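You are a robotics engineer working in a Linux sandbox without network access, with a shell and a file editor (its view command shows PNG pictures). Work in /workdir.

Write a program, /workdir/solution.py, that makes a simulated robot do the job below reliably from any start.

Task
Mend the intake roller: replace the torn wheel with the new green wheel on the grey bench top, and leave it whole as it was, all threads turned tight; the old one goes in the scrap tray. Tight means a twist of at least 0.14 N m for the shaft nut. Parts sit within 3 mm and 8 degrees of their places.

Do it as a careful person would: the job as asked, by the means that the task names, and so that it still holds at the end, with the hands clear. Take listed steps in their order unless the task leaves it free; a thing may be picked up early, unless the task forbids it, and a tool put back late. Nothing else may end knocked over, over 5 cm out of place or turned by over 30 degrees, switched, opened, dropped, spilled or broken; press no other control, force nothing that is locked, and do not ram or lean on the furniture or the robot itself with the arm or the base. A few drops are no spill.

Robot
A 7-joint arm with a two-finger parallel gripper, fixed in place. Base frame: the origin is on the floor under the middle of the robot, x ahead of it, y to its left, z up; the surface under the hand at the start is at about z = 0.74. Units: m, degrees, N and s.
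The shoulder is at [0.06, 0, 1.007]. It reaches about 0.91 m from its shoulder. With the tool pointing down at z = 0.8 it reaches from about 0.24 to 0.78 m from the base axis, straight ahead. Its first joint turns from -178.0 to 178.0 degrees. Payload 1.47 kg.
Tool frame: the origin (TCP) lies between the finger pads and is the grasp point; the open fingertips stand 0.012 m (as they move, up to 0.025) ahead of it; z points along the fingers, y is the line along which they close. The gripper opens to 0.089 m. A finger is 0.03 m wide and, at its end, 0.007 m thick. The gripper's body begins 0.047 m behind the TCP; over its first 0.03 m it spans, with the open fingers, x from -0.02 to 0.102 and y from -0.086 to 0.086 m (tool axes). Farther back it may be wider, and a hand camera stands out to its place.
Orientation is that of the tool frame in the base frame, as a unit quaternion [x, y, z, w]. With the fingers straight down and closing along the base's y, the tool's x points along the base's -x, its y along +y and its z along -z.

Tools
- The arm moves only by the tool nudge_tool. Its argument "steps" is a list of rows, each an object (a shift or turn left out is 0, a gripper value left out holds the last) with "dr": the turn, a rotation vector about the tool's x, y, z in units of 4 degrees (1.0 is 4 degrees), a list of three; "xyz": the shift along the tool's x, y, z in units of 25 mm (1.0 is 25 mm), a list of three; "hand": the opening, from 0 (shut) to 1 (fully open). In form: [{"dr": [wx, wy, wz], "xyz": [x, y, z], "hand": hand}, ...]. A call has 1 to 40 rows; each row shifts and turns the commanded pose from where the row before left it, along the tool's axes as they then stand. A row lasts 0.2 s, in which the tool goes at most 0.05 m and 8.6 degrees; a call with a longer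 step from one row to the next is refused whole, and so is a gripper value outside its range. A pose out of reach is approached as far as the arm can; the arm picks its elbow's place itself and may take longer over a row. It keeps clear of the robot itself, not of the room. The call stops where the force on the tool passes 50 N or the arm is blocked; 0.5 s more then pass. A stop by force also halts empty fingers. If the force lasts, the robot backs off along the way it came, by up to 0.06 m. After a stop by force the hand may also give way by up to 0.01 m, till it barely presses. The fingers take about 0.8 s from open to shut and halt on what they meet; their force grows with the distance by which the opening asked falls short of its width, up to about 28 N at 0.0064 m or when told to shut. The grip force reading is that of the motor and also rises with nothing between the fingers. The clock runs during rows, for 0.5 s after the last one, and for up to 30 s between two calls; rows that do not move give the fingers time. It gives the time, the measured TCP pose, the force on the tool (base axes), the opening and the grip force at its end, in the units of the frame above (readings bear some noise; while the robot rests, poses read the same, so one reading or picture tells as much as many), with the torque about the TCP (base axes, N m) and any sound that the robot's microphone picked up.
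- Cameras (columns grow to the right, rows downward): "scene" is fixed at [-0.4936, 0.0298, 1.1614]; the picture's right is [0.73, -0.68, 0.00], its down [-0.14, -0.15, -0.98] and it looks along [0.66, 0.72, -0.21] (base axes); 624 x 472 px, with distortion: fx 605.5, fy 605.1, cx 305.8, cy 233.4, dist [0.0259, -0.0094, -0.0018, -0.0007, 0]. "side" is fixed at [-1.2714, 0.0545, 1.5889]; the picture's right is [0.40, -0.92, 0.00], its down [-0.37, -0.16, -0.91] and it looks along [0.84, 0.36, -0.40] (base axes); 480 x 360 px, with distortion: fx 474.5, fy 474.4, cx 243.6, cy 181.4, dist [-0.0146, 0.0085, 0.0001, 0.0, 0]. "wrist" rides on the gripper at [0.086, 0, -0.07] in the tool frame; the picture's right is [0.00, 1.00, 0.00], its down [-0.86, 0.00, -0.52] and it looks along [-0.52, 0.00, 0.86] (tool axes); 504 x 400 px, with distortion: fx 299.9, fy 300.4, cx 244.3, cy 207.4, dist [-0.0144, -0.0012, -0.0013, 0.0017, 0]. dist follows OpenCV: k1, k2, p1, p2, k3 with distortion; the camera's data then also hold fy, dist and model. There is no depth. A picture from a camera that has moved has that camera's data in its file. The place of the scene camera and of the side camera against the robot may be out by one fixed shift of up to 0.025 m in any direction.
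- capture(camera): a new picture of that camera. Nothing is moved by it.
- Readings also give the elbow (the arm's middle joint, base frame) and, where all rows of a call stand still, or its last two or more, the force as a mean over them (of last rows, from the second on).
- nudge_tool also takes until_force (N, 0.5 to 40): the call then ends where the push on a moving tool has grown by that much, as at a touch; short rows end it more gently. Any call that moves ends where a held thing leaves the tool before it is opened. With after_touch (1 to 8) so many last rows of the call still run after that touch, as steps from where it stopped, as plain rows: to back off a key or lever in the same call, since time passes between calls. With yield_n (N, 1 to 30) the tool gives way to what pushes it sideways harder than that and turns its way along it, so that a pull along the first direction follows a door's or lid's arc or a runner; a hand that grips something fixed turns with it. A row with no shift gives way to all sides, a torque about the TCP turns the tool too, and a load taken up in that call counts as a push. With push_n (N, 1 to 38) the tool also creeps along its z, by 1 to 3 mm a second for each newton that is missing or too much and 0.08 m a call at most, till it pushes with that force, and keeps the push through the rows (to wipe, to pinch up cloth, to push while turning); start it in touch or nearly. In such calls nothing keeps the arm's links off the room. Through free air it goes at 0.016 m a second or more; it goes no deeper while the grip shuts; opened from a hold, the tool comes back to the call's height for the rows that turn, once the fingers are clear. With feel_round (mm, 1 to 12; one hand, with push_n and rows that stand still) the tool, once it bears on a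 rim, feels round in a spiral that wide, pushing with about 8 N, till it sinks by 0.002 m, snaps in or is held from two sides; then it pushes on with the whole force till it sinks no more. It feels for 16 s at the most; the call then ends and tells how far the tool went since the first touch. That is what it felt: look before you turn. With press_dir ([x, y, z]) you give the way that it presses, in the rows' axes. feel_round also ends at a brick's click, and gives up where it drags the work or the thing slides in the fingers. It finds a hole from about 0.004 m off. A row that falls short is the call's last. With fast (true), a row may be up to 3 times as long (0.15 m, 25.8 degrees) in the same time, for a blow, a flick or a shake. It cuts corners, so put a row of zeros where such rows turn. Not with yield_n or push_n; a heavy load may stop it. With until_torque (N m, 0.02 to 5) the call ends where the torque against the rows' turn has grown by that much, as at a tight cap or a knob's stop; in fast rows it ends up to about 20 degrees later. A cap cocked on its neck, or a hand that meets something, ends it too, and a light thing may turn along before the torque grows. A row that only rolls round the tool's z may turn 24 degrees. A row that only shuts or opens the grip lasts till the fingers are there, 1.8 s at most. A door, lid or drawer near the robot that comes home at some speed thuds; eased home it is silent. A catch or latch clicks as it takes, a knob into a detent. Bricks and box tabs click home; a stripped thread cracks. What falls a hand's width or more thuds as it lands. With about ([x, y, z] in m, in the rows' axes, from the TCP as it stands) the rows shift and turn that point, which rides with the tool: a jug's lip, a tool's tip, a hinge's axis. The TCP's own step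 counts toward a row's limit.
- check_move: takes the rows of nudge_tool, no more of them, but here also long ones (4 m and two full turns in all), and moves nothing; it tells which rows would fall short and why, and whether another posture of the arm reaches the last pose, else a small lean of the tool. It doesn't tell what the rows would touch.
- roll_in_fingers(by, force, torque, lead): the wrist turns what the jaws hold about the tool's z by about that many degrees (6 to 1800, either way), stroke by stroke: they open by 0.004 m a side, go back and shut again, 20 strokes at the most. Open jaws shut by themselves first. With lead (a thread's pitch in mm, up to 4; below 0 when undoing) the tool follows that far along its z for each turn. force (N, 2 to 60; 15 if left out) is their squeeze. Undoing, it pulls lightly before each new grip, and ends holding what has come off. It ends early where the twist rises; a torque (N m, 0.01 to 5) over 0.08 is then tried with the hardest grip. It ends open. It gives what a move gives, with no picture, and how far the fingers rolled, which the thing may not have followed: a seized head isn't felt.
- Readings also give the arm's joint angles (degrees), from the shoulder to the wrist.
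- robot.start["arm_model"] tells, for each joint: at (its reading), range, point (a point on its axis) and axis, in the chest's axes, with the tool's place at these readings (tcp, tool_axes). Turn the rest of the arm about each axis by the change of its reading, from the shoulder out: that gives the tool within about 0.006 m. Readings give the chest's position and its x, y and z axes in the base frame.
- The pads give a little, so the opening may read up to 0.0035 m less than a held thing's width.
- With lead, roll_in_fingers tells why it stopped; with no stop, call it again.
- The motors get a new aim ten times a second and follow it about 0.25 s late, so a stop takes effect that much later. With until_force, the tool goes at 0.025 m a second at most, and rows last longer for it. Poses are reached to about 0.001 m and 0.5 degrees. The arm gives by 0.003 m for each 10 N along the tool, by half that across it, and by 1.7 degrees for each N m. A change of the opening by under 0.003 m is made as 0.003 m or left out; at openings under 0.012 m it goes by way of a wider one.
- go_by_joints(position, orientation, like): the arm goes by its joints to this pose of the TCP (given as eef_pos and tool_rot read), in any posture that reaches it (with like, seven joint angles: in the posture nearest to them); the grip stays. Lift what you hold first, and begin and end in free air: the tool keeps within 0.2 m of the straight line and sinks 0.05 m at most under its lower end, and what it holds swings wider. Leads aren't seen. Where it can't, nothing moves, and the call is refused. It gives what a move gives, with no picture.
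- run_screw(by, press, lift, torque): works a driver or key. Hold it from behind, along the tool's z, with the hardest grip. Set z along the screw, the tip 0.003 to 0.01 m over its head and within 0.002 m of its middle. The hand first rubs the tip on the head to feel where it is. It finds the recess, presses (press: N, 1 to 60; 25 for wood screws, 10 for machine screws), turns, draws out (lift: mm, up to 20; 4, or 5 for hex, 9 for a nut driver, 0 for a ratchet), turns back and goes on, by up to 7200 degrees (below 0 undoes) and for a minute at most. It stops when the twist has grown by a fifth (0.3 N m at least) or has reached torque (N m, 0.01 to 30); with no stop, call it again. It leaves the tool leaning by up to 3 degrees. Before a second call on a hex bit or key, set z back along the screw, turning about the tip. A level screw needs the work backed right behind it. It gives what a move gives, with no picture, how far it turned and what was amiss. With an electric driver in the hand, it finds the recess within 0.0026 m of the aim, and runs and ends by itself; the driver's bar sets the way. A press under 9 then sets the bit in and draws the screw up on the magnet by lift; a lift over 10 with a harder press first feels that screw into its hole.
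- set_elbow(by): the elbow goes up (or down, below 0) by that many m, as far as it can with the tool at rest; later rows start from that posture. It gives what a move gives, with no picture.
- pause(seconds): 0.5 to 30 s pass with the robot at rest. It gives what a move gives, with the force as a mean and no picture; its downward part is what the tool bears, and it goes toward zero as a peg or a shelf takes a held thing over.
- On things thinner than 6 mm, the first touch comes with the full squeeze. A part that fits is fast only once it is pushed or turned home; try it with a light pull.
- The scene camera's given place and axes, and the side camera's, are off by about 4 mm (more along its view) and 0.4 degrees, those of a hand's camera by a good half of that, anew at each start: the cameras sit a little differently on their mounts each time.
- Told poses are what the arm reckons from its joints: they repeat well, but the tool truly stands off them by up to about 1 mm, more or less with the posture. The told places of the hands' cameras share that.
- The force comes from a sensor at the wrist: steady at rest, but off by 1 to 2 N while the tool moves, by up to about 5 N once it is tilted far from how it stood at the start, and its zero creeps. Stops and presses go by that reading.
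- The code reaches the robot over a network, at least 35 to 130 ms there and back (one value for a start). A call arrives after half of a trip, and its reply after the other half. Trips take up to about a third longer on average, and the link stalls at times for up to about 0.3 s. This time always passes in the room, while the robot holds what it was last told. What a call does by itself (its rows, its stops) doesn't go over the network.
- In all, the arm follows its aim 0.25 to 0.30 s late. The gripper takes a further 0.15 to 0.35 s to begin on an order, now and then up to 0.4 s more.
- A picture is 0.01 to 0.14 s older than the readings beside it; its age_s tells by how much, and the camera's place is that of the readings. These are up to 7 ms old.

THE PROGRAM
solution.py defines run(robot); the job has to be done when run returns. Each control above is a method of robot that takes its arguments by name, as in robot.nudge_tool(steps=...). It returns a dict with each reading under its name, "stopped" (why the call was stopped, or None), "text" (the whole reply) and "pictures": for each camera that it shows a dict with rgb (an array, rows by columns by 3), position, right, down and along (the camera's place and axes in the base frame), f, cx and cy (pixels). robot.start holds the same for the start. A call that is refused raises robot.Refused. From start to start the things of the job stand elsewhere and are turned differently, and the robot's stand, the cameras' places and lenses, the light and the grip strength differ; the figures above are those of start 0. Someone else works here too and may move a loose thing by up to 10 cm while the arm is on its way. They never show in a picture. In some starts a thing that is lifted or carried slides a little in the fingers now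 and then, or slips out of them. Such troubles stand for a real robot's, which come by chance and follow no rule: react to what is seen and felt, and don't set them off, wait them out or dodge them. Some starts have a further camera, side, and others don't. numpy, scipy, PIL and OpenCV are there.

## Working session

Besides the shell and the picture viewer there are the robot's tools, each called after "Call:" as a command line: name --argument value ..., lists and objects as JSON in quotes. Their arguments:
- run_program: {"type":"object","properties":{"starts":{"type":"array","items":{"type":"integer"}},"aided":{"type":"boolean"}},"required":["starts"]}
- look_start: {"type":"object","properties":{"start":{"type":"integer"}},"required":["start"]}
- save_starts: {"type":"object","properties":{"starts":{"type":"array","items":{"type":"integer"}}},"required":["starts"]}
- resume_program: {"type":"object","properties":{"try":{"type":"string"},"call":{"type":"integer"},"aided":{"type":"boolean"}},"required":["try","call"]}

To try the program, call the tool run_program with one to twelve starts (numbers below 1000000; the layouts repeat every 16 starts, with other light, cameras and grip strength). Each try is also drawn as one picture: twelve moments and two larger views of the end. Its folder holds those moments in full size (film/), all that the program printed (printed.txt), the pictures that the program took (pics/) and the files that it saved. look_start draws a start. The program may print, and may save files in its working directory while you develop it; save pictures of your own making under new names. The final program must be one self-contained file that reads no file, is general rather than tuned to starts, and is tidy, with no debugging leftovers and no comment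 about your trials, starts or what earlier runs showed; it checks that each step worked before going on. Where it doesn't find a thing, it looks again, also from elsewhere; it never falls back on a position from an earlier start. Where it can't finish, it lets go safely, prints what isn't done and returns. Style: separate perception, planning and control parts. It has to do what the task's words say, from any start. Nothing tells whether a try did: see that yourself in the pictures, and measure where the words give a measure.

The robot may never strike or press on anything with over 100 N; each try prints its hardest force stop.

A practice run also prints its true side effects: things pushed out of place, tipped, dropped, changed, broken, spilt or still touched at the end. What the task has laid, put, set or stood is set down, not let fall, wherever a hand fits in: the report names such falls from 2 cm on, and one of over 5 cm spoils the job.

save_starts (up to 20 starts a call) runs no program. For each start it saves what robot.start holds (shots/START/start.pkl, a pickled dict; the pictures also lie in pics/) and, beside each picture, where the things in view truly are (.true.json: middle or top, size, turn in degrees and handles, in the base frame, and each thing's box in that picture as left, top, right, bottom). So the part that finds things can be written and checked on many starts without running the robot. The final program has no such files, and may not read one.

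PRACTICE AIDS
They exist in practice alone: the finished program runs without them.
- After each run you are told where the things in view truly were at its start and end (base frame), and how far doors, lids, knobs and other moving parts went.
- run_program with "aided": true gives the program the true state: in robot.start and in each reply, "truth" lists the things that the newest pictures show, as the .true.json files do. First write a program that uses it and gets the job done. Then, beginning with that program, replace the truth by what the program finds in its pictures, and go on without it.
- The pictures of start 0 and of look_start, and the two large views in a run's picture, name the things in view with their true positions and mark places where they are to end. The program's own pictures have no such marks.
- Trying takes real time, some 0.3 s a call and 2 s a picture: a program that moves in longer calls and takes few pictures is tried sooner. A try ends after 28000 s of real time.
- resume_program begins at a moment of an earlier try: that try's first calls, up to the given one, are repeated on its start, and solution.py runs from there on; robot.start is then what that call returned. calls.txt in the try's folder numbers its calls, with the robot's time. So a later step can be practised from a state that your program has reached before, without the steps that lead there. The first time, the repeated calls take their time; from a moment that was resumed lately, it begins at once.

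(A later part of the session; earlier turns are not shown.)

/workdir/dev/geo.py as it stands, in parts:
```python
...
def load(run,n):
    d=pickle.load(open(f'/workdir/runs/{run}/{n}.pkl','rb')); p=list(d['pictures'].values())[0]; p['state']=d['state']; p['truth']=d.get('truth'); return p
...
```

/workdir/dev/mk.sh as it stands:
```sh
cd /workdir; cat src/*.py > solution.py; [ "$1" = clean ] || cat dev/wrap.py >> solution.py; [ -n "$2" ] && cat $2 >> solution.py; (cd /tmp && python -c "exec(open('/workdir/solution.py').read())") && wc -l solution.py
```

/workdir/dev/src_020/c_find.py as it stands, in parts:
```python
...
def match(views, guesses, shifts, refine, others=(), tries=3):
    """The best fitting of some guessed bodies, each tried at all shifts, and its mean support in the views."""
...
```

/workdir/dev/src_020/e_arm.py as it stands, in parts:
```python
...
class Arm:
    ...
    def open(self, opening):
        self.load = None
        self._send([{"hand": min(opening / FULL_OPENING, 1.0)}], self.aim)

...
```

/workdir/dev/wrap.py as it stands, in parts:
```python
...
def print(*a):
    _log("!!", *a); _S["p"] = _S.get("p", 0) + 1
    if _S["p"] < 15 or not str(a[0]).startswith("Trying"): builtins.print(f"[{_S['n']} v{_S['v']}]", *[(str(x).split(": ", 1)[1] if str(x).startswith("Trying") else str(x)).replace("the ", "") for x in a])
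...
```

View /workdir/runs/021_start8714/film.png

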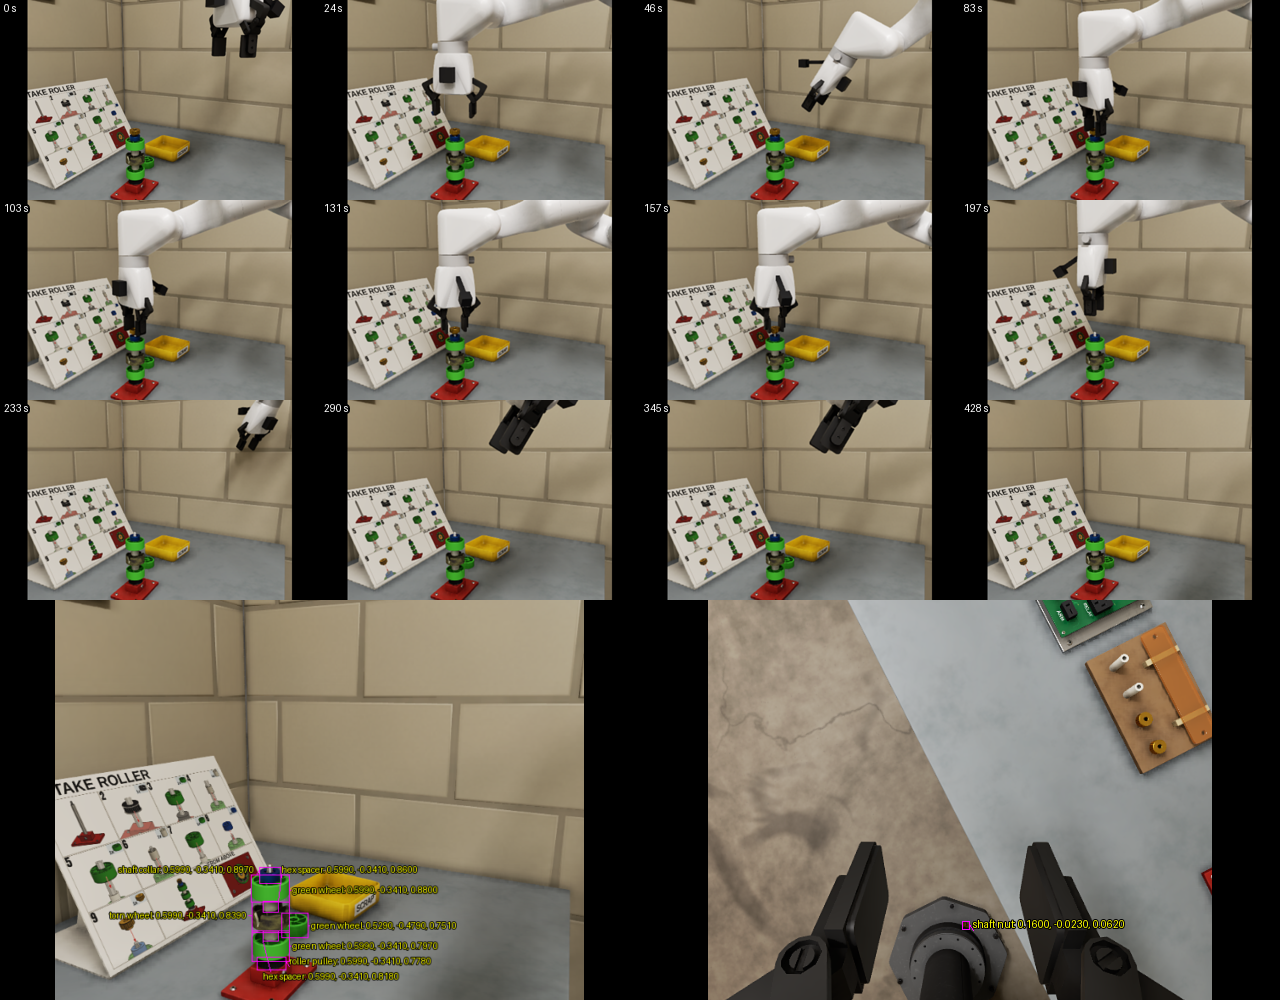

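Call:
run_program --starts '[20014,31007,42016,53009,64002,75011,86004,97013,108006,119015,130008,141017]'

```text
start 20014: the program ran to its end; ended at 823 s after 496 calls; force stops 0; side effects: none; picture: runs/022_start20014/film.png
truly, at the start (base frame, m): roller pulley middle [0.528, -0.412, 0.778], turned -135.0 degrees; green wheel middle [0.528, -0.412, 0.797], turned -135.0 degrees; hex spacer middle [0.528, -0.412, 0.818], turned -135.0 degrees; green wheel middle [0.383, -0.546, 0.751], turned -144.0 degrees; hex spacer middle [0.528, -0.412, 0.86], turned -135.0 degrees; green wheel middle [0.528, -0.412, 0.88], turned -135.0 degrees; shaft collar middle [0.528, -0.412, 0.897], turned -135.0 degrees; shaft nut middle [0.528, -0.412, 0.912], turned -135.0 degrees; torn wheel middle [0.528, -0.412, 0.839], turned -135.0 degrees
truly, at the end (base frame, m): roller pulley middle [0.529, -0.412, 0.778], turned -135.0 degrees; green wheel middle [0.529, -0.412, 0.797], turned -135.0 degrees; hex spacer middle [0.529, -0.412, 0.818], turned -135.0 degrees; green wheel middle [0.528, -0.412, 0.839], turned -135.0 degrees; hex spacer middle [0.528, -0.412, 0.86], turned -135.0 degrees; green wheel middle [0.528, -0.412, 0.88], turned -135.0 degrees; shaft collar middle [0.528, -0.412, 0.897], turned -136.0 degrees; shaft nut middle [0.163, -0.043, 0.053], turned -92.0 degrees; torn wheel middle [0.354, -0.706, 0.755], turned -151.0 degrees
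Trying to put on the upper spacer: the upper spacer is no longer as it was.
Trying to screw the nut on tight: the part has left the fingers.
Trying to screw the nut on tight: the nut is not in sight.
Trying to screw the nut on tight: the nut is not in sight.
Trying to screw the nut on tight: the nut is not in sight.
Trying to screw the nut on tight: the nut is not in sight.
Not done: screw the nut on tight, and all that follows it.

start 31007: the program ran to its end; ended at 697 s after 413 calls; force stops 0; side effects: none; picture: runs/022_start31007/film.png
truly, at the start (base frame, m): roller pulley middle [0.599, -0.341, 0.778], turned -135.0 degrees; green wheel middle [0.599, -0.341, 0.797], turned -135.0 degrees; hex spacer middle [0.599, -0.341, 0.818], turned -135.0 degrees; green wheel middle [0.713, -0.384, 0.751], turned -149.0 degrees; hex spacer middle [0.599, -0.341, 0.86], turned -135.0 degrees; green wheel middle [0.599, -0.341, 0.88], turned -135.0 degrees; shaft collar middle [0.599, -0.341, 0.897], turned -135.0 degrees; shaft nut middle [0.599, -0.341, 0.912], turned -135.0 degrees; torn wheel middle [0.599, -0.341, 0.839], turned -135.0 degrees; scrap tray top [0.426, -0.435, 0.744], turned -166.0 degrees
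truly, at the end (base frame, m): roller pulley middle [0.599, -0.341, 0.778], turned -135.0 degrees; green wheel middle [0.599, -0.341, 0.797], turned -135.0 degrees; hex spacer middle [0.599, -0.341, 0.818], turned -135.0 degrees; green wheel middle [0.599, -0.341, 0.839], turned -135.0 degrees; hex spacer middle [0.599, -0.341, 0.859], turned -135.0 degrees; green wheel middle [0.599, -0.341, 0.88], turned -134.0 degrees; shaft collar middle [0.599, -0.341, 0.897], turned -136.0 degrees; shaft nut middle [0.599, -0.341, 0.912], turned -48.0 degrees; torn wheel middle [0.425, -0.435, 0.755], turned -178.0 degrees; scrap tray top [0.426, -0.435, 0.744], turned -166.0 degrees; scrap tray middle [0.426, -0.435, 0.76], turned -166.0 degrees; intake roller leaflet middle [0.795, -0.582, 0.873], turned -135.0 degrees; guard nut middle [0.786, -0.119, 0.758], turned -135.0 degrees; guard nut middle [0.821, -0.084, 0.758], turned -135.0 degrees; fuse guard middle [0.893, -0.12, 0.763], turned -135.0 degrees; guard board middle [0.867, -0.095, 0.751], turned -135.0 degrees
The roller is mended.

start 42016: the program ran to its end; ended at 762 s after 446 calls; force stops 0; side effects: none; picture: runs/022_start42016/film.png
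truly, at the start (base frame, m): roller pulley middle [0.018, 0.665, 0.778], turned 0.0 degrees; green wheel middle [0.018, 0.665, 0.797], turned 0.0 degrees; hex spacer middle [0.017, 0.665, 0.818], turned 0.0 degrees; green wheel middle [0.164, 0.619, 0.751], turned 108.0 degrees; hex spacer middle [0.017, 0.665, 0.86], turned 0.0 degrees; green wheel middle [0.017, 0.665, 0.88], turned 0.0 degrees; shaft collar middle [0.017, 0.665, 0.897], turned 0.0 degrees; shaft nut middle [0.017, 0.665, 0.912], turned 0.0 degrees; torn wheel middle [0.017, 0.665, 0.839], turned 0.0 degrees; scrap tray top [0.353, 0.672, 0.744], turned -6.0 degrees
truly, at the end (base frame, m): roller pulley middle [0.017, 0.665, 0.778], turned 0.0 degrees; green wheel middle [0.017, 0.665, 0.797], turned 0.0 degrees; hex spacer middle [0.017, 0.665, 0.818], turned 0.0 degrees; green wheel middle [0.017, 0.665, 0.839], turned 120.0 degrees; hex spacer middle [0.017, 0.665, 0.86], turned 0.0 degrees; green wheel middle [0.017, 0.665, 0.88], turned 0.0 degrees; shaft collar middle [0.018, 0.665, 0.897], turned 1.0 degrees; shaft nut middle [0.017, 0.665, 0.912], turned 93.0 degrees; torn wheel middle [0.352, 0.671, 0.755], turned -7.0 degrees; scrap tray top [0.353, 0.672, 0.744], turned -6.0 degrees; intake roller leaflet middle [-0.092, 0.891, 0.873], turned 5.0 degrees; guard nut middle [-0.271, 0.64, 0.758], turned 0.0 degrees; guard nut middle [-0.321, 0.64, 0.758], turned 0.0 degrees; scrap tray middle [0.353, 0.672, 0.76], turned -6.0 degrees; fuse guard middle [-0.346, 0.716, 0.763], turned 0.0 degrees; guard board middle [-0.346, 0.68, 0.751], turned 0.0 degrees
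Trying to put on the collar: the part has left the fingers.
The roller is mended.

start 53009: the program ran to its end; ended at 872 s after 502 calls; force stops 0; side effects: none; picture: runs/022_start53009/film.png
truly, at the start (base frame, m): roller pulley middle [0.528, -0.412, 0.778], turned -135.0 degrees; green wheel middle [0.528, -0.412, 0.797], turned -135.0 degrees; hex spacer middle [0.528, -0.412, 0.818], turned -135.0 degrees; green wheel middle [0.441, -0.533, 0.751], turned -137.0 degrees; hex spacer middle [0.528, -0.412, 0.86], turned -135.0 degrees; green wheel middle [0.528, -0.412, 0.88], turned -135.0 degrees; shaft collar middle [0.528, -0.412, 0.897], turned -135.0 degrees; shaft nut middle [0.528, -0.412, 0.912], turned -135.0 degrees; torn wheel middle [0.528, -0.412, 0.839], turned -135.0 degrees; scrap tray top [0.315, -0.625, 0.744], turned -105.0 degrees
truly, at the end (base frame, m): roller pulley middle [0.528, -0.412, 0.778], turned -135.0 degrees; green wheel middle [0.528, -0.412, 0.797], turned -135.0 degrees; hex spacer middle [0.528, -0.412, 0.818], turned -135.0 degrees; green wheel middle [0.529, -0.412, 0.839], turned -135.0 degrees; hex spacer middle [0.528, -0.412, 0.859], turned -135.0 degrees; green wheel middle [0.529, -0.412, 0.88], turned -75.0 degrees; shaft collar middle [0.528, -0.412, 0.897], turned -135.0 degrees; shaft nut middle [0.528, -0.412, 0.912], turned -44.0 degrees; torn wheel middle [0.315, -0.626, 0.755], turned 164.0 degrees; intake roller leaflet middle [0.696, -0.633, 0.873], turned -145.0 degrees; guard nut middle [0.715, -0.19, 0.758], turned -135.0 degrees; scrap tray middle [0.315, -0.626, 0.76], turned -105.0 degrees; guard nut middle [0.751, -0.155, 0.758], turned -135.0 degrees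; fuse guard middle [0.822, -0.191, 0.763], turned -135.0 degrees; guard board middle [0.797, -0.165, 0.751], turned -135.0 degrees; white standoff middle [0.786, -0.119, 0.768], turned -135.0 degrees
Trying to take off the nut: the part has left the fingers.
Trying to take off the top wheel: the part has left the fingers.
Trying to put on the top wheel: the top wheel needs a new grip.
Trying to put on the top wheel: the top wheel needs a new grip.
The roller is mended.

start 64002: the program ran to its end; ended at 744 s after 434 calls; force stops 0; side effects: none; picture: runs/022_start64002/film.png
truly, at the start (base frame, m): roller pulley middle [0.565, 0.183, 0.778], turned -90.0 degrees; green wheel middle [0.565, 0.183, 0.797], turned -90.0 degrees; hex spacer middle [0.565, 0.183, 0.818], turned -90.0 degrees; green wheel middle [0.471, 0.166, 0.751], turned 107.0 degrees; hex spacer middle [0.565, 0.183, 0.86], turned -90.0 degrees; green wheel middle [0.565, 0.183, 0.88], turned -90.0 degrees; shaft collar middle [0.565, 0.183, 0.897], turned -90.0 degrees; shaft nut middle [0.565, 0.183, 0.912], turned -90.0 degrees; torn wheel middle [0.565, 0.183, 0.839], turned -90.0 degrees; scrap tray top [0.499, -0.091, 0.744], turned -8.0 degrees
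truly, at the end (base frame, m): roller pulley middle [0.565, 0.183, 0.778], turned -90.0 degrees; green wheel middle [0.565, 0.183, 0.797], turned -90.0 degrees; hex spacer middle [0.565, 0.183, 0.818], turned -90.0 degrees; green wheel middle [0.565, 0.183, 0.839], turned 90.0 degrees; hex spacer middle [0.565, 0.183, 0.86], turned -90.0 degrees; green wheel middle [0.565, 0.183, 0.88], turned -90.0 degrees; shaft collar middle [0.565, 0.183, 0.897], turned -91.0 degrees; shaft nut middle [0.565, 0.183, 0.912], turned 2.0 degrees; torn wheel middle [0.498, -0.092, 0.755], turned -117.0 degrees; scrap tray top [0.499, -0.091, 0.744], turned -8.0 degrees; intake roller leaflet middle [0.78, 0.164, 0.873], turned -75.0 degrees; scrap tray middle [0.499, -0.091, 0.76], turned -8.0 degrees; guard nut middle [0.54, 0.472, 0.758], turned -90.0 degrees; guard nut middle [0.54, 0.522, 0.758], turned -90.0 degrees; fuse guard middle [0.616, 0.547, 0.763], turned -90.0 degrees; guard board middle [0.58, 0.547, 0.751], turned -90.0 degrees
Trying to put on the top wheel: the top wheel is no longer as it was.
The roller is mended.

start 75011: the program ran to its end; ended at 741 s after 450 calls; force stops 0; side effects: none; picture: runs/022_start75011/film.png
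truly, at the start (base frame, m): roller pulley middle [0.168, 0.615, 0.778], turned 0.0 degrees; green wheel middle [0.168, 0.615, 0.797], turned 0.0 degrees; hex spacer middle [0.168, 0.615, 0.818], turned 0.0 degrees; green wheel middle [0.236, 0.708, 0.751], turned -99.0 degrees; hex spacer middle [0.168, 0.615, 0.86], turned 0.0 degrees; green wheel middle [0.168, 0.615, 0.88], turned 0.0 degrees; shaft collar middle [0.168, 0.615, 0.897], turned 0.0 degrees; shaft nut middle [0.168, 0.615, 0.912], turned 0.0 degrees; torn wheel middle [0.168, 0.615, 0.839], turned 0.0 degrees; scrap tray top [0.361, 0.54, 0.744], turned -23.0 degrees
truly, at the end (base frame, m): roller pulley middle [0.168, 0.615, 0.778], turned 0.0 degrees; green wheel middle [0.168, 0.615, 0.797], turned 0.0 degrees; hex spacer middle [0.168, 0.615, 0.818], turned 0.0 degrees; green wheel middle [0.168, 0.615, 0.839], turned -120.0 degrees; hex spacer middle [0.168, 0.615, 0.86], turned 0.0 degrees; green wheel middle [0.168, 0.615, 0.88], turned 0.0 degrees; shaft collar middle [0.168, 0.615, 0.897], turned 0.0 degrees; shaft nut middle [0.168, 0.615, 0.912], turned 89.0 degrees; torn wheel middle [0.361, 0.54, 0.755], turned -14.0 degrees; scrap tray top [0.361, 0.54, 0.744], turned -23.0 degrees; scrap tray middle [0.361, 0.54, 0.76], turned -23.0 degrees; intake roller leaflet middle [0.291, 0.897, 0.873], turned -14.0 degrees; guard nut middle [-0.121, 0.59, 0.758], turned 0.0 degrees; guard nut middle [-0.171, 0.59, 0.758], turned 0.0 degrees; fuse guard middle [-0.196, 0.666, 0.763], turned 0.0 degrees; guard board middle [-0.196, 0.63, 0.751], turned 0.0 degrees
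Trying to put on the new wheel: the new wheel needs a new grip.
The roller is mended.

start 86004: the program ran to its end; ended at 743 s after 427 calls; force stops 0; side effects: none; picture: runs/022_start86004/film.png
truly, at the start (base frame, m): roller pulley middle [0.665, 0.183, 0.778], turned -90.0 degrees; green wheel middle [0.665, 0.183, 0.797], turned -90.0 degrees; hex spacer middle [0.665, 0.183, 0.818], turned -90.0 degrees; green wheel middle [0.628, 0.019, 0.751], turned -46.0 degrees; hex spacer middle [0.665, 0.183, 0.86], turned -90.0 degrees; green wheel middle [0.665, 0.183, 0.88], turned -90.0 degrees; shaft collar middle [0.665, 0.183, 0.897], turned -90.0 degrees; shaft nut middle [0.665, 0.183, 0.912], turned -90.0 degrees; torn wheel middle [0.665, 0.183, 0.839], turned -90.0 degrees; scrap tray top [0.613, -0.121, 0.744], turned -69.0 degrees; scrap tray middle [0.613, -0.121, 0.76], turned -69.0 degrees
truly, at the end (base frame, m): roller pulley middle [0.665, 0.183, 0.778], turned -90.0 degrees; green wheel middle [0.665, 0.183, 0.797], turned -90.0 degrees; hex spacer middle [0.665, 0.183, 0.818], turned -90.0 degrees; green wheel middle [0.665, 0.183, 0.839], turned -30.0 degrees; hex spacer middle [0.665, 0.183, 0.859], turned -90.0 degrees; green wheel middle [0.665, 0.183, 0.88], turned -90.0 degrees; shaft collar middle [0.665, 0.183, 0.897], turned -90.0 degrees; shaft nut middle [0.665, 0.183, 0.912], turned 1.0 degrees; torn wheel middle [0.613, -0.12, 0.755], turned -86.0 degrees; scrap tray top [0.613, -0.121, 0.744], turned -69.0 degrees; intake roller leaflet middle [0.91, 0.249, 0.873], turned -97.0 degrees; guard nut middle [0.64, 0.472, 0.758], turned -90.0 degrees; scrap tray middle [0.613, -0.121, 0.76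], turned -69.0 degrees; guard nut middle [0.64, 0.522, 0.758], turned -90.0 degrees; fuse guard middle [0.716, 0.547, 0.763], turned -90.0 degrees; guard board middle [0.68, 0.547, 0.751], turned -90.0 degrees
The roller is mended.

start 97013: the program ran to its end; ended at 692 s after 423 calls; force stops 0; side effects: none; picture: runs/022_start97013/film.png
truly, at the start (base frame, m): roller pulley middle [0.483, 0.458, 0.778], turned -45.0 degrees; green wheel middle [0.483, 0.458, 0.797], turned -45.0 degrees; hex spacer middle [0.483, 0.458, 0.818], turned -45.0 degrees; green wheel middle [0.382, 0.503, 0.751], turned -24.0 degrees; hex spacer middle [0.483, 0.458, 0.86], turned -45.0 degrees; green wheel middle [0.483, 0.458, 0.88], turned -45.0 degrees; shaft collar middle [0.483, 0.458, 0.897], turned -45.0 degrees; shaft nut middle [0.483, 0.458, 0.912], turned -45.0 degrees; torn wheel middle [0.483, 0.458, 0.839], turned -45.0 degrees; scrap tray top [0.635, 0.227, 0.744], turned 4.0 degrees
truly, at the end (base frame, m): roller pulley middle [0.483, 0.458, 0.778], turned -45.0 degrees; green wheel middle [0.483, 0.458, 0.797], turned -45.0 degrees; hex spacer middle [0.483, 0.458, 0.818], turned -45.0 degrees; green wheel middle [0.483, 0.458, 0.839], turned 15.0 degrees; hex spacer middle [0.483, 0.458, 0.859], turned -45.0 degrees; green wheel middle [0.482, 0.458, 0.88], turned -44.0 degrees; shaft collar middle [0.483, 0.458, 0.897], turned -44.0 degrees; shaft nut middle [0.483, 0.458, 0.912], turned 34.0 degrees; torn wheel middle [0.635, 0.226, 0.755], turned -86.0 degrees; scrap tray top [0.635, 0.227, 0.744], turned 4.0 degrees; intake roller leaflet middle [0.638, 0.564, 0.873], turned -53.0 degrees; scrap tray middle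 [0.635, 0.227, 0.76], turned 4.0 degrees; guard nut middle [0.261, 0.645, 0.758], turned -45.0 degrees; guard nut middle [0.225, 0.68, 0.758], turned -45.0 degrees; fuse guard middle [0.261, 0.751, 0.763], turned -45.0 degrees; guard board middle [0.236, 0.726, 0.751], turned -45.0 degrees
The roller is mended.

start 108006: the program ran to its end; ended at 732 s after 437 calls; force stops 0; side effects: none; picture: runs/022_start108006/film.png
truly, at the start (base frame, m): roller pulley middle [0.387, -0.483, 0.778], turned -135.0 degrees; green wheel middle [0.387, -0.483, 0.797], turned -135.0 degrees; hex spacer middle [0.387, -0.483, 0.818], turned -135.0 degrees; green wheel middle [0.347, -0.618, 0.751], turned 27.0 degrees; hex spacer middle [0.387, -0.483, 0.86], turned -135.0 degrees; green wheel middle [0.387, -0.483, 0.88], turned -135.0 degrees; shaft collar middle [0.387, -0.483, 0.897], turned -135.0 degrees; shaft nut middle [0.387, -0.483, 0.912], turned -135.0 degrees; torn wheel middle [0.387, -0.483, 0.839], turned -135.0 degrees; scrap tray top [0.21, -0.73, 0.744], turned -126.0 degrees
truly, at the end (base frame, m): roller pulley middle [0.387, -0.483, 0.778], turned -135.0 degrees; green wheel middle [0.387, -0.483, 0.797], turned -135.0 degrees; hex spacer middle [0.387, -0.483, 0.818], turned -135.0 degrees; green wheel middle [0.387, -0.483, 0.839], turned -15.0 degrees; hex spacer middle [0.387, -0.483, 0.86], turned -135.0 degrees; green wheel middle [0.387, -0.483, 0.88], turned -135.0 degrees; shaft collar middle [0.387, -0.483, 0.897], turned -134.0 degrees; shaft nut middle [0.387, -0.483, 0.912], turned -41.0 degrees; torn wheel middle [0.209, -0.73, 0.755], turned -119.0 degrees; intake roller leaflet middle [0.654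, -0.612, 0.873], turned -135.0 degrees; guard nut middle [0.574, -0.261, 0.758], turned -135.0 degrees; scrap tray middle [0.21, -0.73, 0.76], turned -126.0 degrees; guard nut middle [0.609, -0.225, 0.758], turned -135.0 degrees; fuse guard middle [0.681, -0.261, 0.763], turned -135.0 degrees; guard board middle [0.655, -0.236, 0.751], turned -135.0 degrees; white standoff middle [0.644, -0.19, 0.768], turned -135.0 degrees
Trying to put on the new wheel: the new wheel is no longer as it was.
The roller is mended.

start 119015: the program ran to its end; ended at 707 s after 418 calls; force stops 0; side effects: none; picture: runs/022_start119015/film.png
truly, at the start (base frame, m): roller pulley middle [0.665, 0.183, 0.778], turned -90.0 degrees; green wheel middle [0.665, 0.183, 0.797], turned -90.0 degrees; hex spacer middle [0.665, 0.183, 0.818], turned -90.0 degrees; green wheel middle [0.767, 0.14, 0.751], turned 34.0 degrees; hex spacer middle [0.665, 0.183, 0.86], turned -90.0 degrees; green wheel middle [0.665, 0.183, 0.88], turned -90.0 degrees; shaft collar middle [0.665, 0.183, 0.897], turned -90.0 degrees; shaft nut middle [0.665, 0.183, 0.912], turned -90.0 degrees; torn wheel middle [0.665, 0.183, 0.839], turned -90.0 degrees; scrap tray top [0.65, -0.129, 0.744], turned -57.0 degrees
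truly, at the end (base frame, m): roller pulley middle [0.665, 0.183, 0.778], turned -90.0 degrees; green wheel middle [0.665, 0.183, 0.797], turned -90.0 degrees; hex spacer middle [0.665, 0.183, 0.818], turned -90.0 degrees; green wheel middle [0.665, 0.183, 0.839], turned -30.0 degrees; hex spacer middle [0.665, 0.183, 0.859], turned -90.0 degrees; green wheel middle [0.665, 0.183, 0.88], turned -91.0 degrees; shaft collar middle [0.665, 0.183, 0.897], turned -90.0 degrees; shaft nut middle [0.665, 0.183, 0.912], turned -2.0 degrees; torn wheel middle [0.649, -0.129, 0.755], turned -74.0 degrees; scrap tray top [0.65, -0.129, 0.744], turned -57.0 degrees; intake roller leaflet middle [0.962, 0.233, 0.873], turned -94.0 degrees; guard nut middle [0.64, 0.472, 0.758], turned -90.0 degrees; scrap tray middle [0.65, -0.129, 0.76], turned -57.0 degrees; guard nut middle [0.64, 0.522, 0.758], turned -90.0 degrees; fuse guard middle [0.716, 0.547, 0.763], turned -90.0 degrees; guard board middle [0.68, 0.547, 0.751], turned -90.0 degrees
The roller is mended.

start 130008: the program ran to its end; ended at 792 s after 469 calls; force stops 0; side effects: none; picture: runs/022_start130008/film.png
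truly, at the start (base frame, m): roller pulley middle [0.483, 0.458, 0.778], turned -45.0 degrees; green wheel middle [0.483, 0.458, 0.797], turned -45.0 degrees; hex spacer middle [0.483, 0.458, 0.818], turned -45.0 degrees; green wheel middle [0.53, 0.541, 0.751], turned -51.0 degrees; hex spacer middle [0.483, 0.458, 0.86], turned -45.0 degrees; green wheel middle [0.483, 0.458, 0.88], turned -45.0 degrees; shaft collar middle [0.483, 0.458, 0.897], turned -45.0 degrees; shaft nut middle [0.483, 0.458, 0.912], turned -45.0 degrees; torn wheel middle [0.483, 0.458, 0.839], turned -45.0 degrees; scrap tray top [0.605, 0.304, 0.744], turned 76.0 degrees
truly, at the end (base frame, m): roller pulley middle [0.483, 0.458, 0.778], turned -45.0 degrees; green wheel middle [0.483, 0.458, 0.797], turned -45.0 degrees; hex spacer middle [0.483, 0.458, 0.818], turned -45.0 degrees; green wheel middle [0.483, 0.458, 0.839], turned -45.0 degrees; hex spacer middle [0.483, 0.458, 0.86], turned -44.0 degrees; green wheel middle [0.482, 0.458, 0.88], turned -45.0 degrees; shaft collar middle [0.482, 0.458, 0.897], turned -44.0 degrees; shaft nut middle [0.483, 0.458, 0.912], turned 47.0 degrees; torn wheel middle [0.607, 0.304, 0.755], turned -18.0 degrees; scrap tray top [0.606, 0.304, 0.744], turned 76.0 degrees; scrap tray middle [0.606, 0.304, 0.76], turned 76.0 degrees; intake roller leaflet middle [0.649, 0.67, 0.873], turned -51.0 degrees; guard nut middle [0.261, 0.645, 0.758], turned -45.0 degrees; guard nut middle [0.225, 0.68, 0.758], turned -45.0 degrees; fuse guard middle [0.261, 0.751, 0.763], turned -45.0 degrees; guard board middle [0.236, 0.726, 0.751], turned -45.0 degrees
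Trying to put on the new wheel: the new wheel needs a new grip.
Trying to put on the upper spacer: the upper spacer is no longer as it was.
The roller is mended.

start 141017: the program ran to its end; ended at 702 s after 419 calls; force stops 0; side effects: none; picture: runs/022_start141017/film.png
truly, at the start (base frame, m): roller pulley middle [0.528, -0.341, 0.778], turned -135.0 degrees; green wheel middle [0.528, -0.341, 0.797], turned -135.0 degrees; hex spacer middle [0.528, -0.341, 0.818], turned -135.0 degrees; green wheel middle [0.438, -0.464, 0.751], turned -1.0 degrees; hex spacer middle [0.528, -0.341, 0.86], turned -135.0 degrees; green wheel middle [0.528, -0.341, 0.88], turned -135.0 degrees; shaft collar middle [0.528, -0.341, 0.897], turned -135.0 degrees; shaft nut middle [0.528, -0.341, 0.912], turned -135.0 degrees; torn wheel middle [0.528, -0.341, 0.839], turned -135.0 degrees; scrap tray top [0.365, -0.609, 0.744], turned -165.0 degrees; scrap tray middle [0.365, -0.609, 0.76], turned -165.0 degrees
truly, at the end (base frame, m): roller pulley middle [0.528, -0.341, 0.778], turned -135.0 degrees; green wheel middle [0.528, -0.341, 0.797], turned -135.0 degrees; hex spacer middle [0.528, -0.341, 0.818], turned -135.0 degrees; green wheel middle [0.528, -0.341, 0.839], turned -15.0 degrees; hex spacer middle [0.528, -0.341, 0.859], turned -134.0 degrees; green wheel middle [0.529, -0.341, 0.88], turned -135.0 degrees; shaft collar middle [0.529, -0.341, 0.897], turned -135.0 degrees; shaft nut middle [0.528, -0.341, 0.912], turned -51.0 degrees; torn wheel middle [0.365, -0.609, 0.755], turned -172.0 degrees; scrap tray top [0.365, -0.609, 0.744], turned -165.0 degrees; intake roller leaflet middle [0.726, -0.485, 0.873], turned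 -136.0 degrees; guard nut middle [0.715, -0.119, 0.758], turned -135.0 degrees; scrap tray middle [0.365, -0.609, 0.76], turned -165.0 degrees; guard nut middle [0.751, -0.084, 0.758], turned -135.0 degrees; fuse guard middle [0.822, -0.12, 0.763], turned -135.0 degrees; guard board middle [0.797, -0.095, 0.751], turned -135.0 degrees
The roller is mended.
```

```bash
cd /workdir && sh dev/mk.sh
```

```text
2019 solution.py
```

Call:
run_program --starts '[8714,20014]' --aided true

```text
start 8714: the program ran to its end; ended at 698 s after 423 calls; force stops 0; side effects: none; picture: runs/023_start8714/film.png
truly, at the start (base frame, m): roller pulley middle [0.599, -0.341, 0.778], turned -135.0 degrees; green wheel middle [0.599, -0.341, 0.797], turned -135.0 degrees; hex spacer middle [0.599, -0.341, 0.818], turned -135.0 degrees; green wheel middle [0.529, -0.479, 0.751], turned -18.0 degrees; hex spacer middle [0.599, -0.341, 0.86], turned -135.0 degrees; green wheel middle [0.599, -0.341, 0.88], turned -135.0 degrees; shaft collar middle [0.599, -0.341, 0.897], turned -135.0 degrees; shaft nut middle [0.599, -0.341, 0.912], turned -135.0 degrees; torn wheel middle [0.599, -0.341, 0.839], turned -135.0 degrees
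truly, at the end (base frame, m): roller pulley middle [0.599, -0.341, 0.778], turned -135.0 degrees; green wheel middle [0.599, -0.341, 0.797], turned -135.0 degrees; hex spacer middle [0.599, -0.341, 0.818], turned -135.0 degrees; green wheel middle [0.599, -0.341, 0.839], turned 45.0 degrees; hex spacer middle [0.599, -0.341, 0.86], turned -135.0 degrees; green wheel middle [0.599, -0.341, 0.88], turned -135.0 degrees; shaft collar middle [0.599, -0.341, 0.897], turned -135.0 degrees; shaft nut middle [0.599, -0.341, 0.912], turned -46.0 degrees; torn wheel middle [0.426, -0.557, 0.755], turned -154.0 degrees; scrap tray top [0.425, -0.557, 0.744], turned -143.0 degrees; intake roller leaflet middle [0.728, -0.629, 0.873], turned -136.0 degrees; scrap tray middle [0.425, -0.557, 0.76], turned -143.0 degrees; guard nut middle [0.786, -0.119, 0.758], turned -135.0 degrees; guard nut middle [0.821, -0.084, 0.758], turned -135.0 degrees; fuse guard middle [0.893, -0.12, 0.763], turned -135.0 degrees; guard board middle [0.867, -0.095, 0.751], turned -135.0 degrees
[423 v43] The roller is mended.

start 20014: the program ran to its end; ended at 796 s after 461 calls; force stops 0; side effects: none; picture: runs/023_start20014/film.png
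truly, at the start (base frame, m): roller pulley middle [0.528, -0.412, 0.778], turned -135.0 degrees; green wheel middle [0.528, -0.412, 0.797], turned -135.0 degrees; hex spacer middle [0.528, -0.412, 0.818], turned -135.0 degrees; green wheel middle [0.383, -0.546, 0.751], turned -144.0 degrees; hex spacer middle [0.528, -0.412, 0.86], turned -135.0 degrees; green wheel middle [0.528, -0.412, 0.88], turned -135.0 degrees; shaft collar middle [0.528, -0.412, 0.897], turned -135.0 degrees; shaft nut middle [0.528, -0.412, 0.912], turned -135.0 degrees; torn wheel middle [0.528, -0.412, 0.839], turned -135.0 degrees
truly, at the end (base frame, m): roller pulley middle [0.528, -0.412, 0.778], turned -135.0 degrees; green wheel middle [0.528, -0.412, 0.797], turned -135.0 degrees; hex spacer middle [0.528, -0.412, 0.818], turned -135.0 degrees; green wheel middle [0.528, -0.412, 0.839], turned -135.0 degrees; hex spacer middle [0.528, -0.412, 0.859], turned -133.0 degrees; green wheel middle [0.528, -0.412, 0.88], turned -133.0 degrees; shaft collar middle [0.528, -0.412, 0.897], turned -135.0 degrees; shaft nut middle [0.528, -0.412, 0.912], turned -43.0 degrees; torn wheel middle [0.355, -0.706, 0.755], turned -151.0 degrees; intake roller leaflet middle [0.778, -0.627, 0.873], turned -135.0 degrees; guard nut middle [0.715, -0.19, 0.758], turned -135.0 degrees; guard nut middle [0.751, -0.155, 0.758], turned -135.0 degrees; scrap tray middle [0.353, -0.706, 0.76], turned -147.0 degrees; fuse guard middle [0.822, -0.191, 0.763], turned -135.0 degrees; guard board middle [0.797, -0.165, 0.751], turned -135.0 degrees; white standoff middle [0.786, -0.119, 0.768], turned -135.0 degrees
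[295 v33] part has left fingers.
[461 v47] The roller is mended.
```

```bash
cd /workdir && awk '{printf "%s:%s:%s ", $1,$2,substr($4,1,3)}' runs/022_start20014/calls.txt | tr ' ' '\n' | sed -n 325,362p | tr '\n' ' '; echo; python - <<'E'
import json,glob
for f in sorted(glob.glob('runs/022_start20014/pics/*wrist.json'))[-50:-40]:
    d=json.load(open(f)); print(f[-14:], [round(x,3) for x in d['position']], [round(x,2) for x in d['along']])
E
grep -h -B1 "has left the fingers" runs/0*/log.txt | grep -v "^--" | grep -v "has left the fingers" | grep -vi inject | head -0; for f in runs/0*/log.txt; do grep -B2 "has left the fingers" $f | grep -v INJECT | grep -v "injected" | grep "^   #" | grep -E "left|slip" | sed "s|^|$(echo $f | cut -c6-17)|" | sed 's/  */ /g; s/F \[.*Tz//' | cut -c1-150; done | head -40
```

```text
325:561.2:pau 326:561.3:cap 327:563.0:che 328:564.5:nud 329:565.3:nud 330:567.2:nud 331:570.8:nud 332:571.7:go_ 333:572.7:nud 334:574.6:nud 335:576.9:nud 336:578.0:pau 337:578.1:cap 338:579.1:che 339:580.4:nud 340:582.0:nud 341:583.9:nud 342:585.0:pau 343:585.1:cap 344:588.5:nud 345:589.9:nud 346:591.8:nud 347:593.7:nud 348:595.4:nud 349:596.5:pau 350:597.4:go_ 351:598.8:nud 352:600.3:nud 353:602.1:nud 354:603.2:pau 355:603.3:cap 356:605.5:nud 357:606.5:pau 358:606.7:cap 359:610.1:nud 360:611.2:pau 361:611.3:cap 362:613.2:nud 
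343_wrist.json [0.497, -0.384, 1.072] [-0.0, 0.0, -1.0]
356_wrist.json [0.329, -0.377, 1.072] [0.0, 0.0, -1.0]
362_wrist.json [0.383, -0.453, 0.924] [-0.0, 0.0, -1.0]
371_wrist.json [0.497, -0.384, 1.072] [-0.0, 0.0, -1.0]
382_wrist.json [0.474, -0.223, 1.072] [-0.0, -0.0, -1.0]
389_wrist.json [0.604, -0.293, 0.886] [-0.45, 0.24, -0.86]
401_wrist.json [0.593, -0.469, 1.058] [-0.39, 0.34, -0.86]
404_wrist.json [0.43, -0.325, 1.072] [-0.0, -0.0, -1.0]
407_wrist.json [0.377, -0.278, 1.072] [-0.0, -0.0, -1.0]
411_wrist.json [0.501, -0.246, 1.072] [0.0, 0.0, -1.0]
013_start18/ #96 t163.9 nudge n20 [517.1 262.2 970.1] [55.2 0. ]  0.0 op 14.8 0.0 row 12: the held thing left the tool {'heard': 'thud'}
013_start18/ #324 t491.6 nudge n6 [405.2 442.8 969.1] [ 0. 31.2]  0.0 op 38.8 0.1 row 6: the held thing left the tool 
013_start19/ #147 t245.1 nudge n5 [-17.8 487.4 831.4] [25.7 30.9]  -0.08 op 38.6 0.0 row 5: the held thing left the tool {'heard': 'thud'}
013_start19/ #246 t404.7 nudge n5 [153.5 536.3 969.7] [ 0.1 30.8]  -0.03 op 9.4 0.1 row 5: the held thing left the tool {'heard': 'thud'}
013_start29/ #96 t164.6 nudge n6 [ 241.4 -508.9 846.3] [-0.1 0.1]  -0.01 op 14.8 0.0 row 5: the held thing left the tool 
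013_start29/ #328 t517.8 nudge n14 [ 309.2 -467.3 971. ] [-24.5 -7.7]  0.02 op 15.5 0.0 row 9: the held thing left the tool {'heard': 'thud'}
013_start31/ #326 t528.6 nudge n6 [ 555.1 -195.7 971.1] [-0.1 0.1]  0.01 op 15.7 0.0 row 6: the held thing left the tool {'heard': 'thud'}
016_start33/ #416 t640.0 nudge n3 [ 521.7 -406.3 971.7] [-1.3 32.3]  0.0 op 15.6 0.1 row 3: the held thing left the tool {'heard': 'thud'}
016_start34/ #331 t523.2 nudge n6 [385.9 363.8 890.9] [-0. 30.6]  -0.03 op 38.9 0.1 row 3: the held thing left the tool 
017_start42/ #337 t597.2 nudge n6 [ 641. -125.9 928.4] [-0.2 60. ]  -0.14 op 38.8 0.0 row 5: the held thing left the tool 
017_start43/ #103 t192.2 nudge n20 [ 365. -473.7 970.3] [52.4 0.1]  -0.01 op 14.8 0.0 row 12: the held thing left the tool {'heard': 'thud'}
018_start45/ #101 t170.7 nudge n12 f5 [ 242.1 -507.7 819.9] [-0. 1.2]  0.0 op 14.8 0.1 row 1: the held thing left the tool 
018_start45/ #287 t470.0 nudge n8 [ 249.4 -464.6 970.6] [-1.5 30.8]  0.0 op 9.2 0.0 row 5: the held thing left the tool {'heard': 'thud'}
018_start46/ #442 t754.7 nudge n5 [ 332.3 -320.9 969.5] [-0. 31.1]  0.02 op 15.6 0.1 row 5: the held thing left the tool {'heard': 'thud'}
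018_start46/ #469 t792.7 nudge n5 [ 418.3 -345.5 969. ] [-0.5 30.9]  0.04 op 15.6 0.1 row 4: the held thing left the tool {'heard': 'thud'}
019_start57/ #108 t192.4 nudge n1 [ 547.7 -181.1 820.7] [0.1 0. ]  0.0 op 14.8 0.1 row 1: the held thing left the tool 
019_start59/ #345 t584.1 nudge n6 [ 398.8 -435.9 970. ] [10.2 60. ]  -0.15 op 38.4 0.0 row 6: the held thing left the tool {'heard': 'thud'}
023_start200 #293 t497.1 nudge n6 [ 569.3 -194.1 968.6] [10. 30.8]  0.01 op 38.9 0.1 row 6: the held thing left the tool {'heard': 'thud'}
```

```bash
cd /workdir && python - <<'E'
import re,glob,numpy as np
n=0
for f in sorted(glob.glob('runs/01[3-9]*/log.txt')+glob.glob('runs/02*/log.txt')):
    for l in open(f):
        m=re.match(r'\s+held (\w+) .* s(\S+) slid \[(.*?)\] \[(.*?)\]',l)
        if m:
            n+=1
            a=np.array(m[3].split(),float); b=np.array(m[4].split(),float)
            if (np.linalg.norm(a)>3.5 or abs(b[1])>6) and float(m[2])>0.26: print(f[5:17],m[1],m[2],a[[0,2]],b[1], end=' | ')
print(n)
E
grep -h "^!! Trying" runs/01[3-9]*/log.txt | sed 's/.*: //; s/the \(new wheel\|top wheel\|upper spacer\|collar\|middle wheel\)/X/' | sort | uniq -c | sort -rn | head -20
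```

```text
013_start18/ NUT 0.42 [-2.6  9.4] -1.1 | 013_start18/ NUT 0.46 [-1.1  3.7] -0.9 | 013_start19/ TORN_WHEEL 0.53 [-3.6  7.6] 0.5 | 013_start19/ SPACER 0.58 [-7.9  9.6] 12.8 | 013_start19/ SPACER 0.70 [ 0.6 -4.5] -1.2 | 013_start19/ SPACER 0.64 [-3.6  3.3] -0.0 | 013_start30/ TORN_WHEEL 0.52 [-4.1  7.2] 0.3 | 016_start38/ NUT 0.52 [-2.9  4.8] 13.4 | 016_start38/ NUT 0.51 [-2.5  4.8] 14.3 | 016_start38/ NUT 0.52 [-1.5  3.3] 13.3 | 016_start38/ NUT 0.56 [0.7 1.7] 20.0 | 017_start41/ WHEEL 0.35 [-0.  -0.3] 129.5 | 017_start41/ WHEEL 0.62 [-0.5  0.3] -130.1 | 019_start47/ SPACER 0.38 [-2.2  5.8] 0.0 | 019_start50/ WHEEL 0.58 [-2.7  3.2] -3.7 | 019_start56/ SPACER 0.53 [-3.2  3.8] -0.1 | 019_start56/ WHEEL 0.53 [-0.2  0.2] -180.0 | 019_start57/ WHEEL 0.47 [-3.9  2.7] 9.8 | 019_start57/ SPACER 0.49 [-4.1  2.6] 0.1 | 019_start58/ NUT 0.60 [0.6 5.8] 0.8 | 019_start59/ WHEEL 0.60 [-5.6 10. ] 0.0 | 474
    138 the part has left the fingers.
     66 X needs a new grip.
     62 X is no longer as it was.
     24 the nut is not seen in its place.
     24 X is not in sight.
     22 X does not go down the shaft.
     19 the nut needs a new grip.
     19 the arm was blocked (hand on something outside); the commanded pose is now the measured one.
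     18 the nut is no longer as it was.
      7 X did not come to rest where it should.
      6 injected drop.
      5 the force on the tool passed its limit at 50 N (the readings are from after the stop); the commanded pose is now the measured one.
      5 the fingers did not close on X.
      4 the nut is not in sight.
      4 the hand cannot get at the nut.
      3 the hand cannot get at X.
      3 it found no way there; nothing moved.
      2 the arm was blocked; the commanded pose is now the measured one.
      2 X is not seen where it was set down.
      1 the nut is not seen where it was set down.
```

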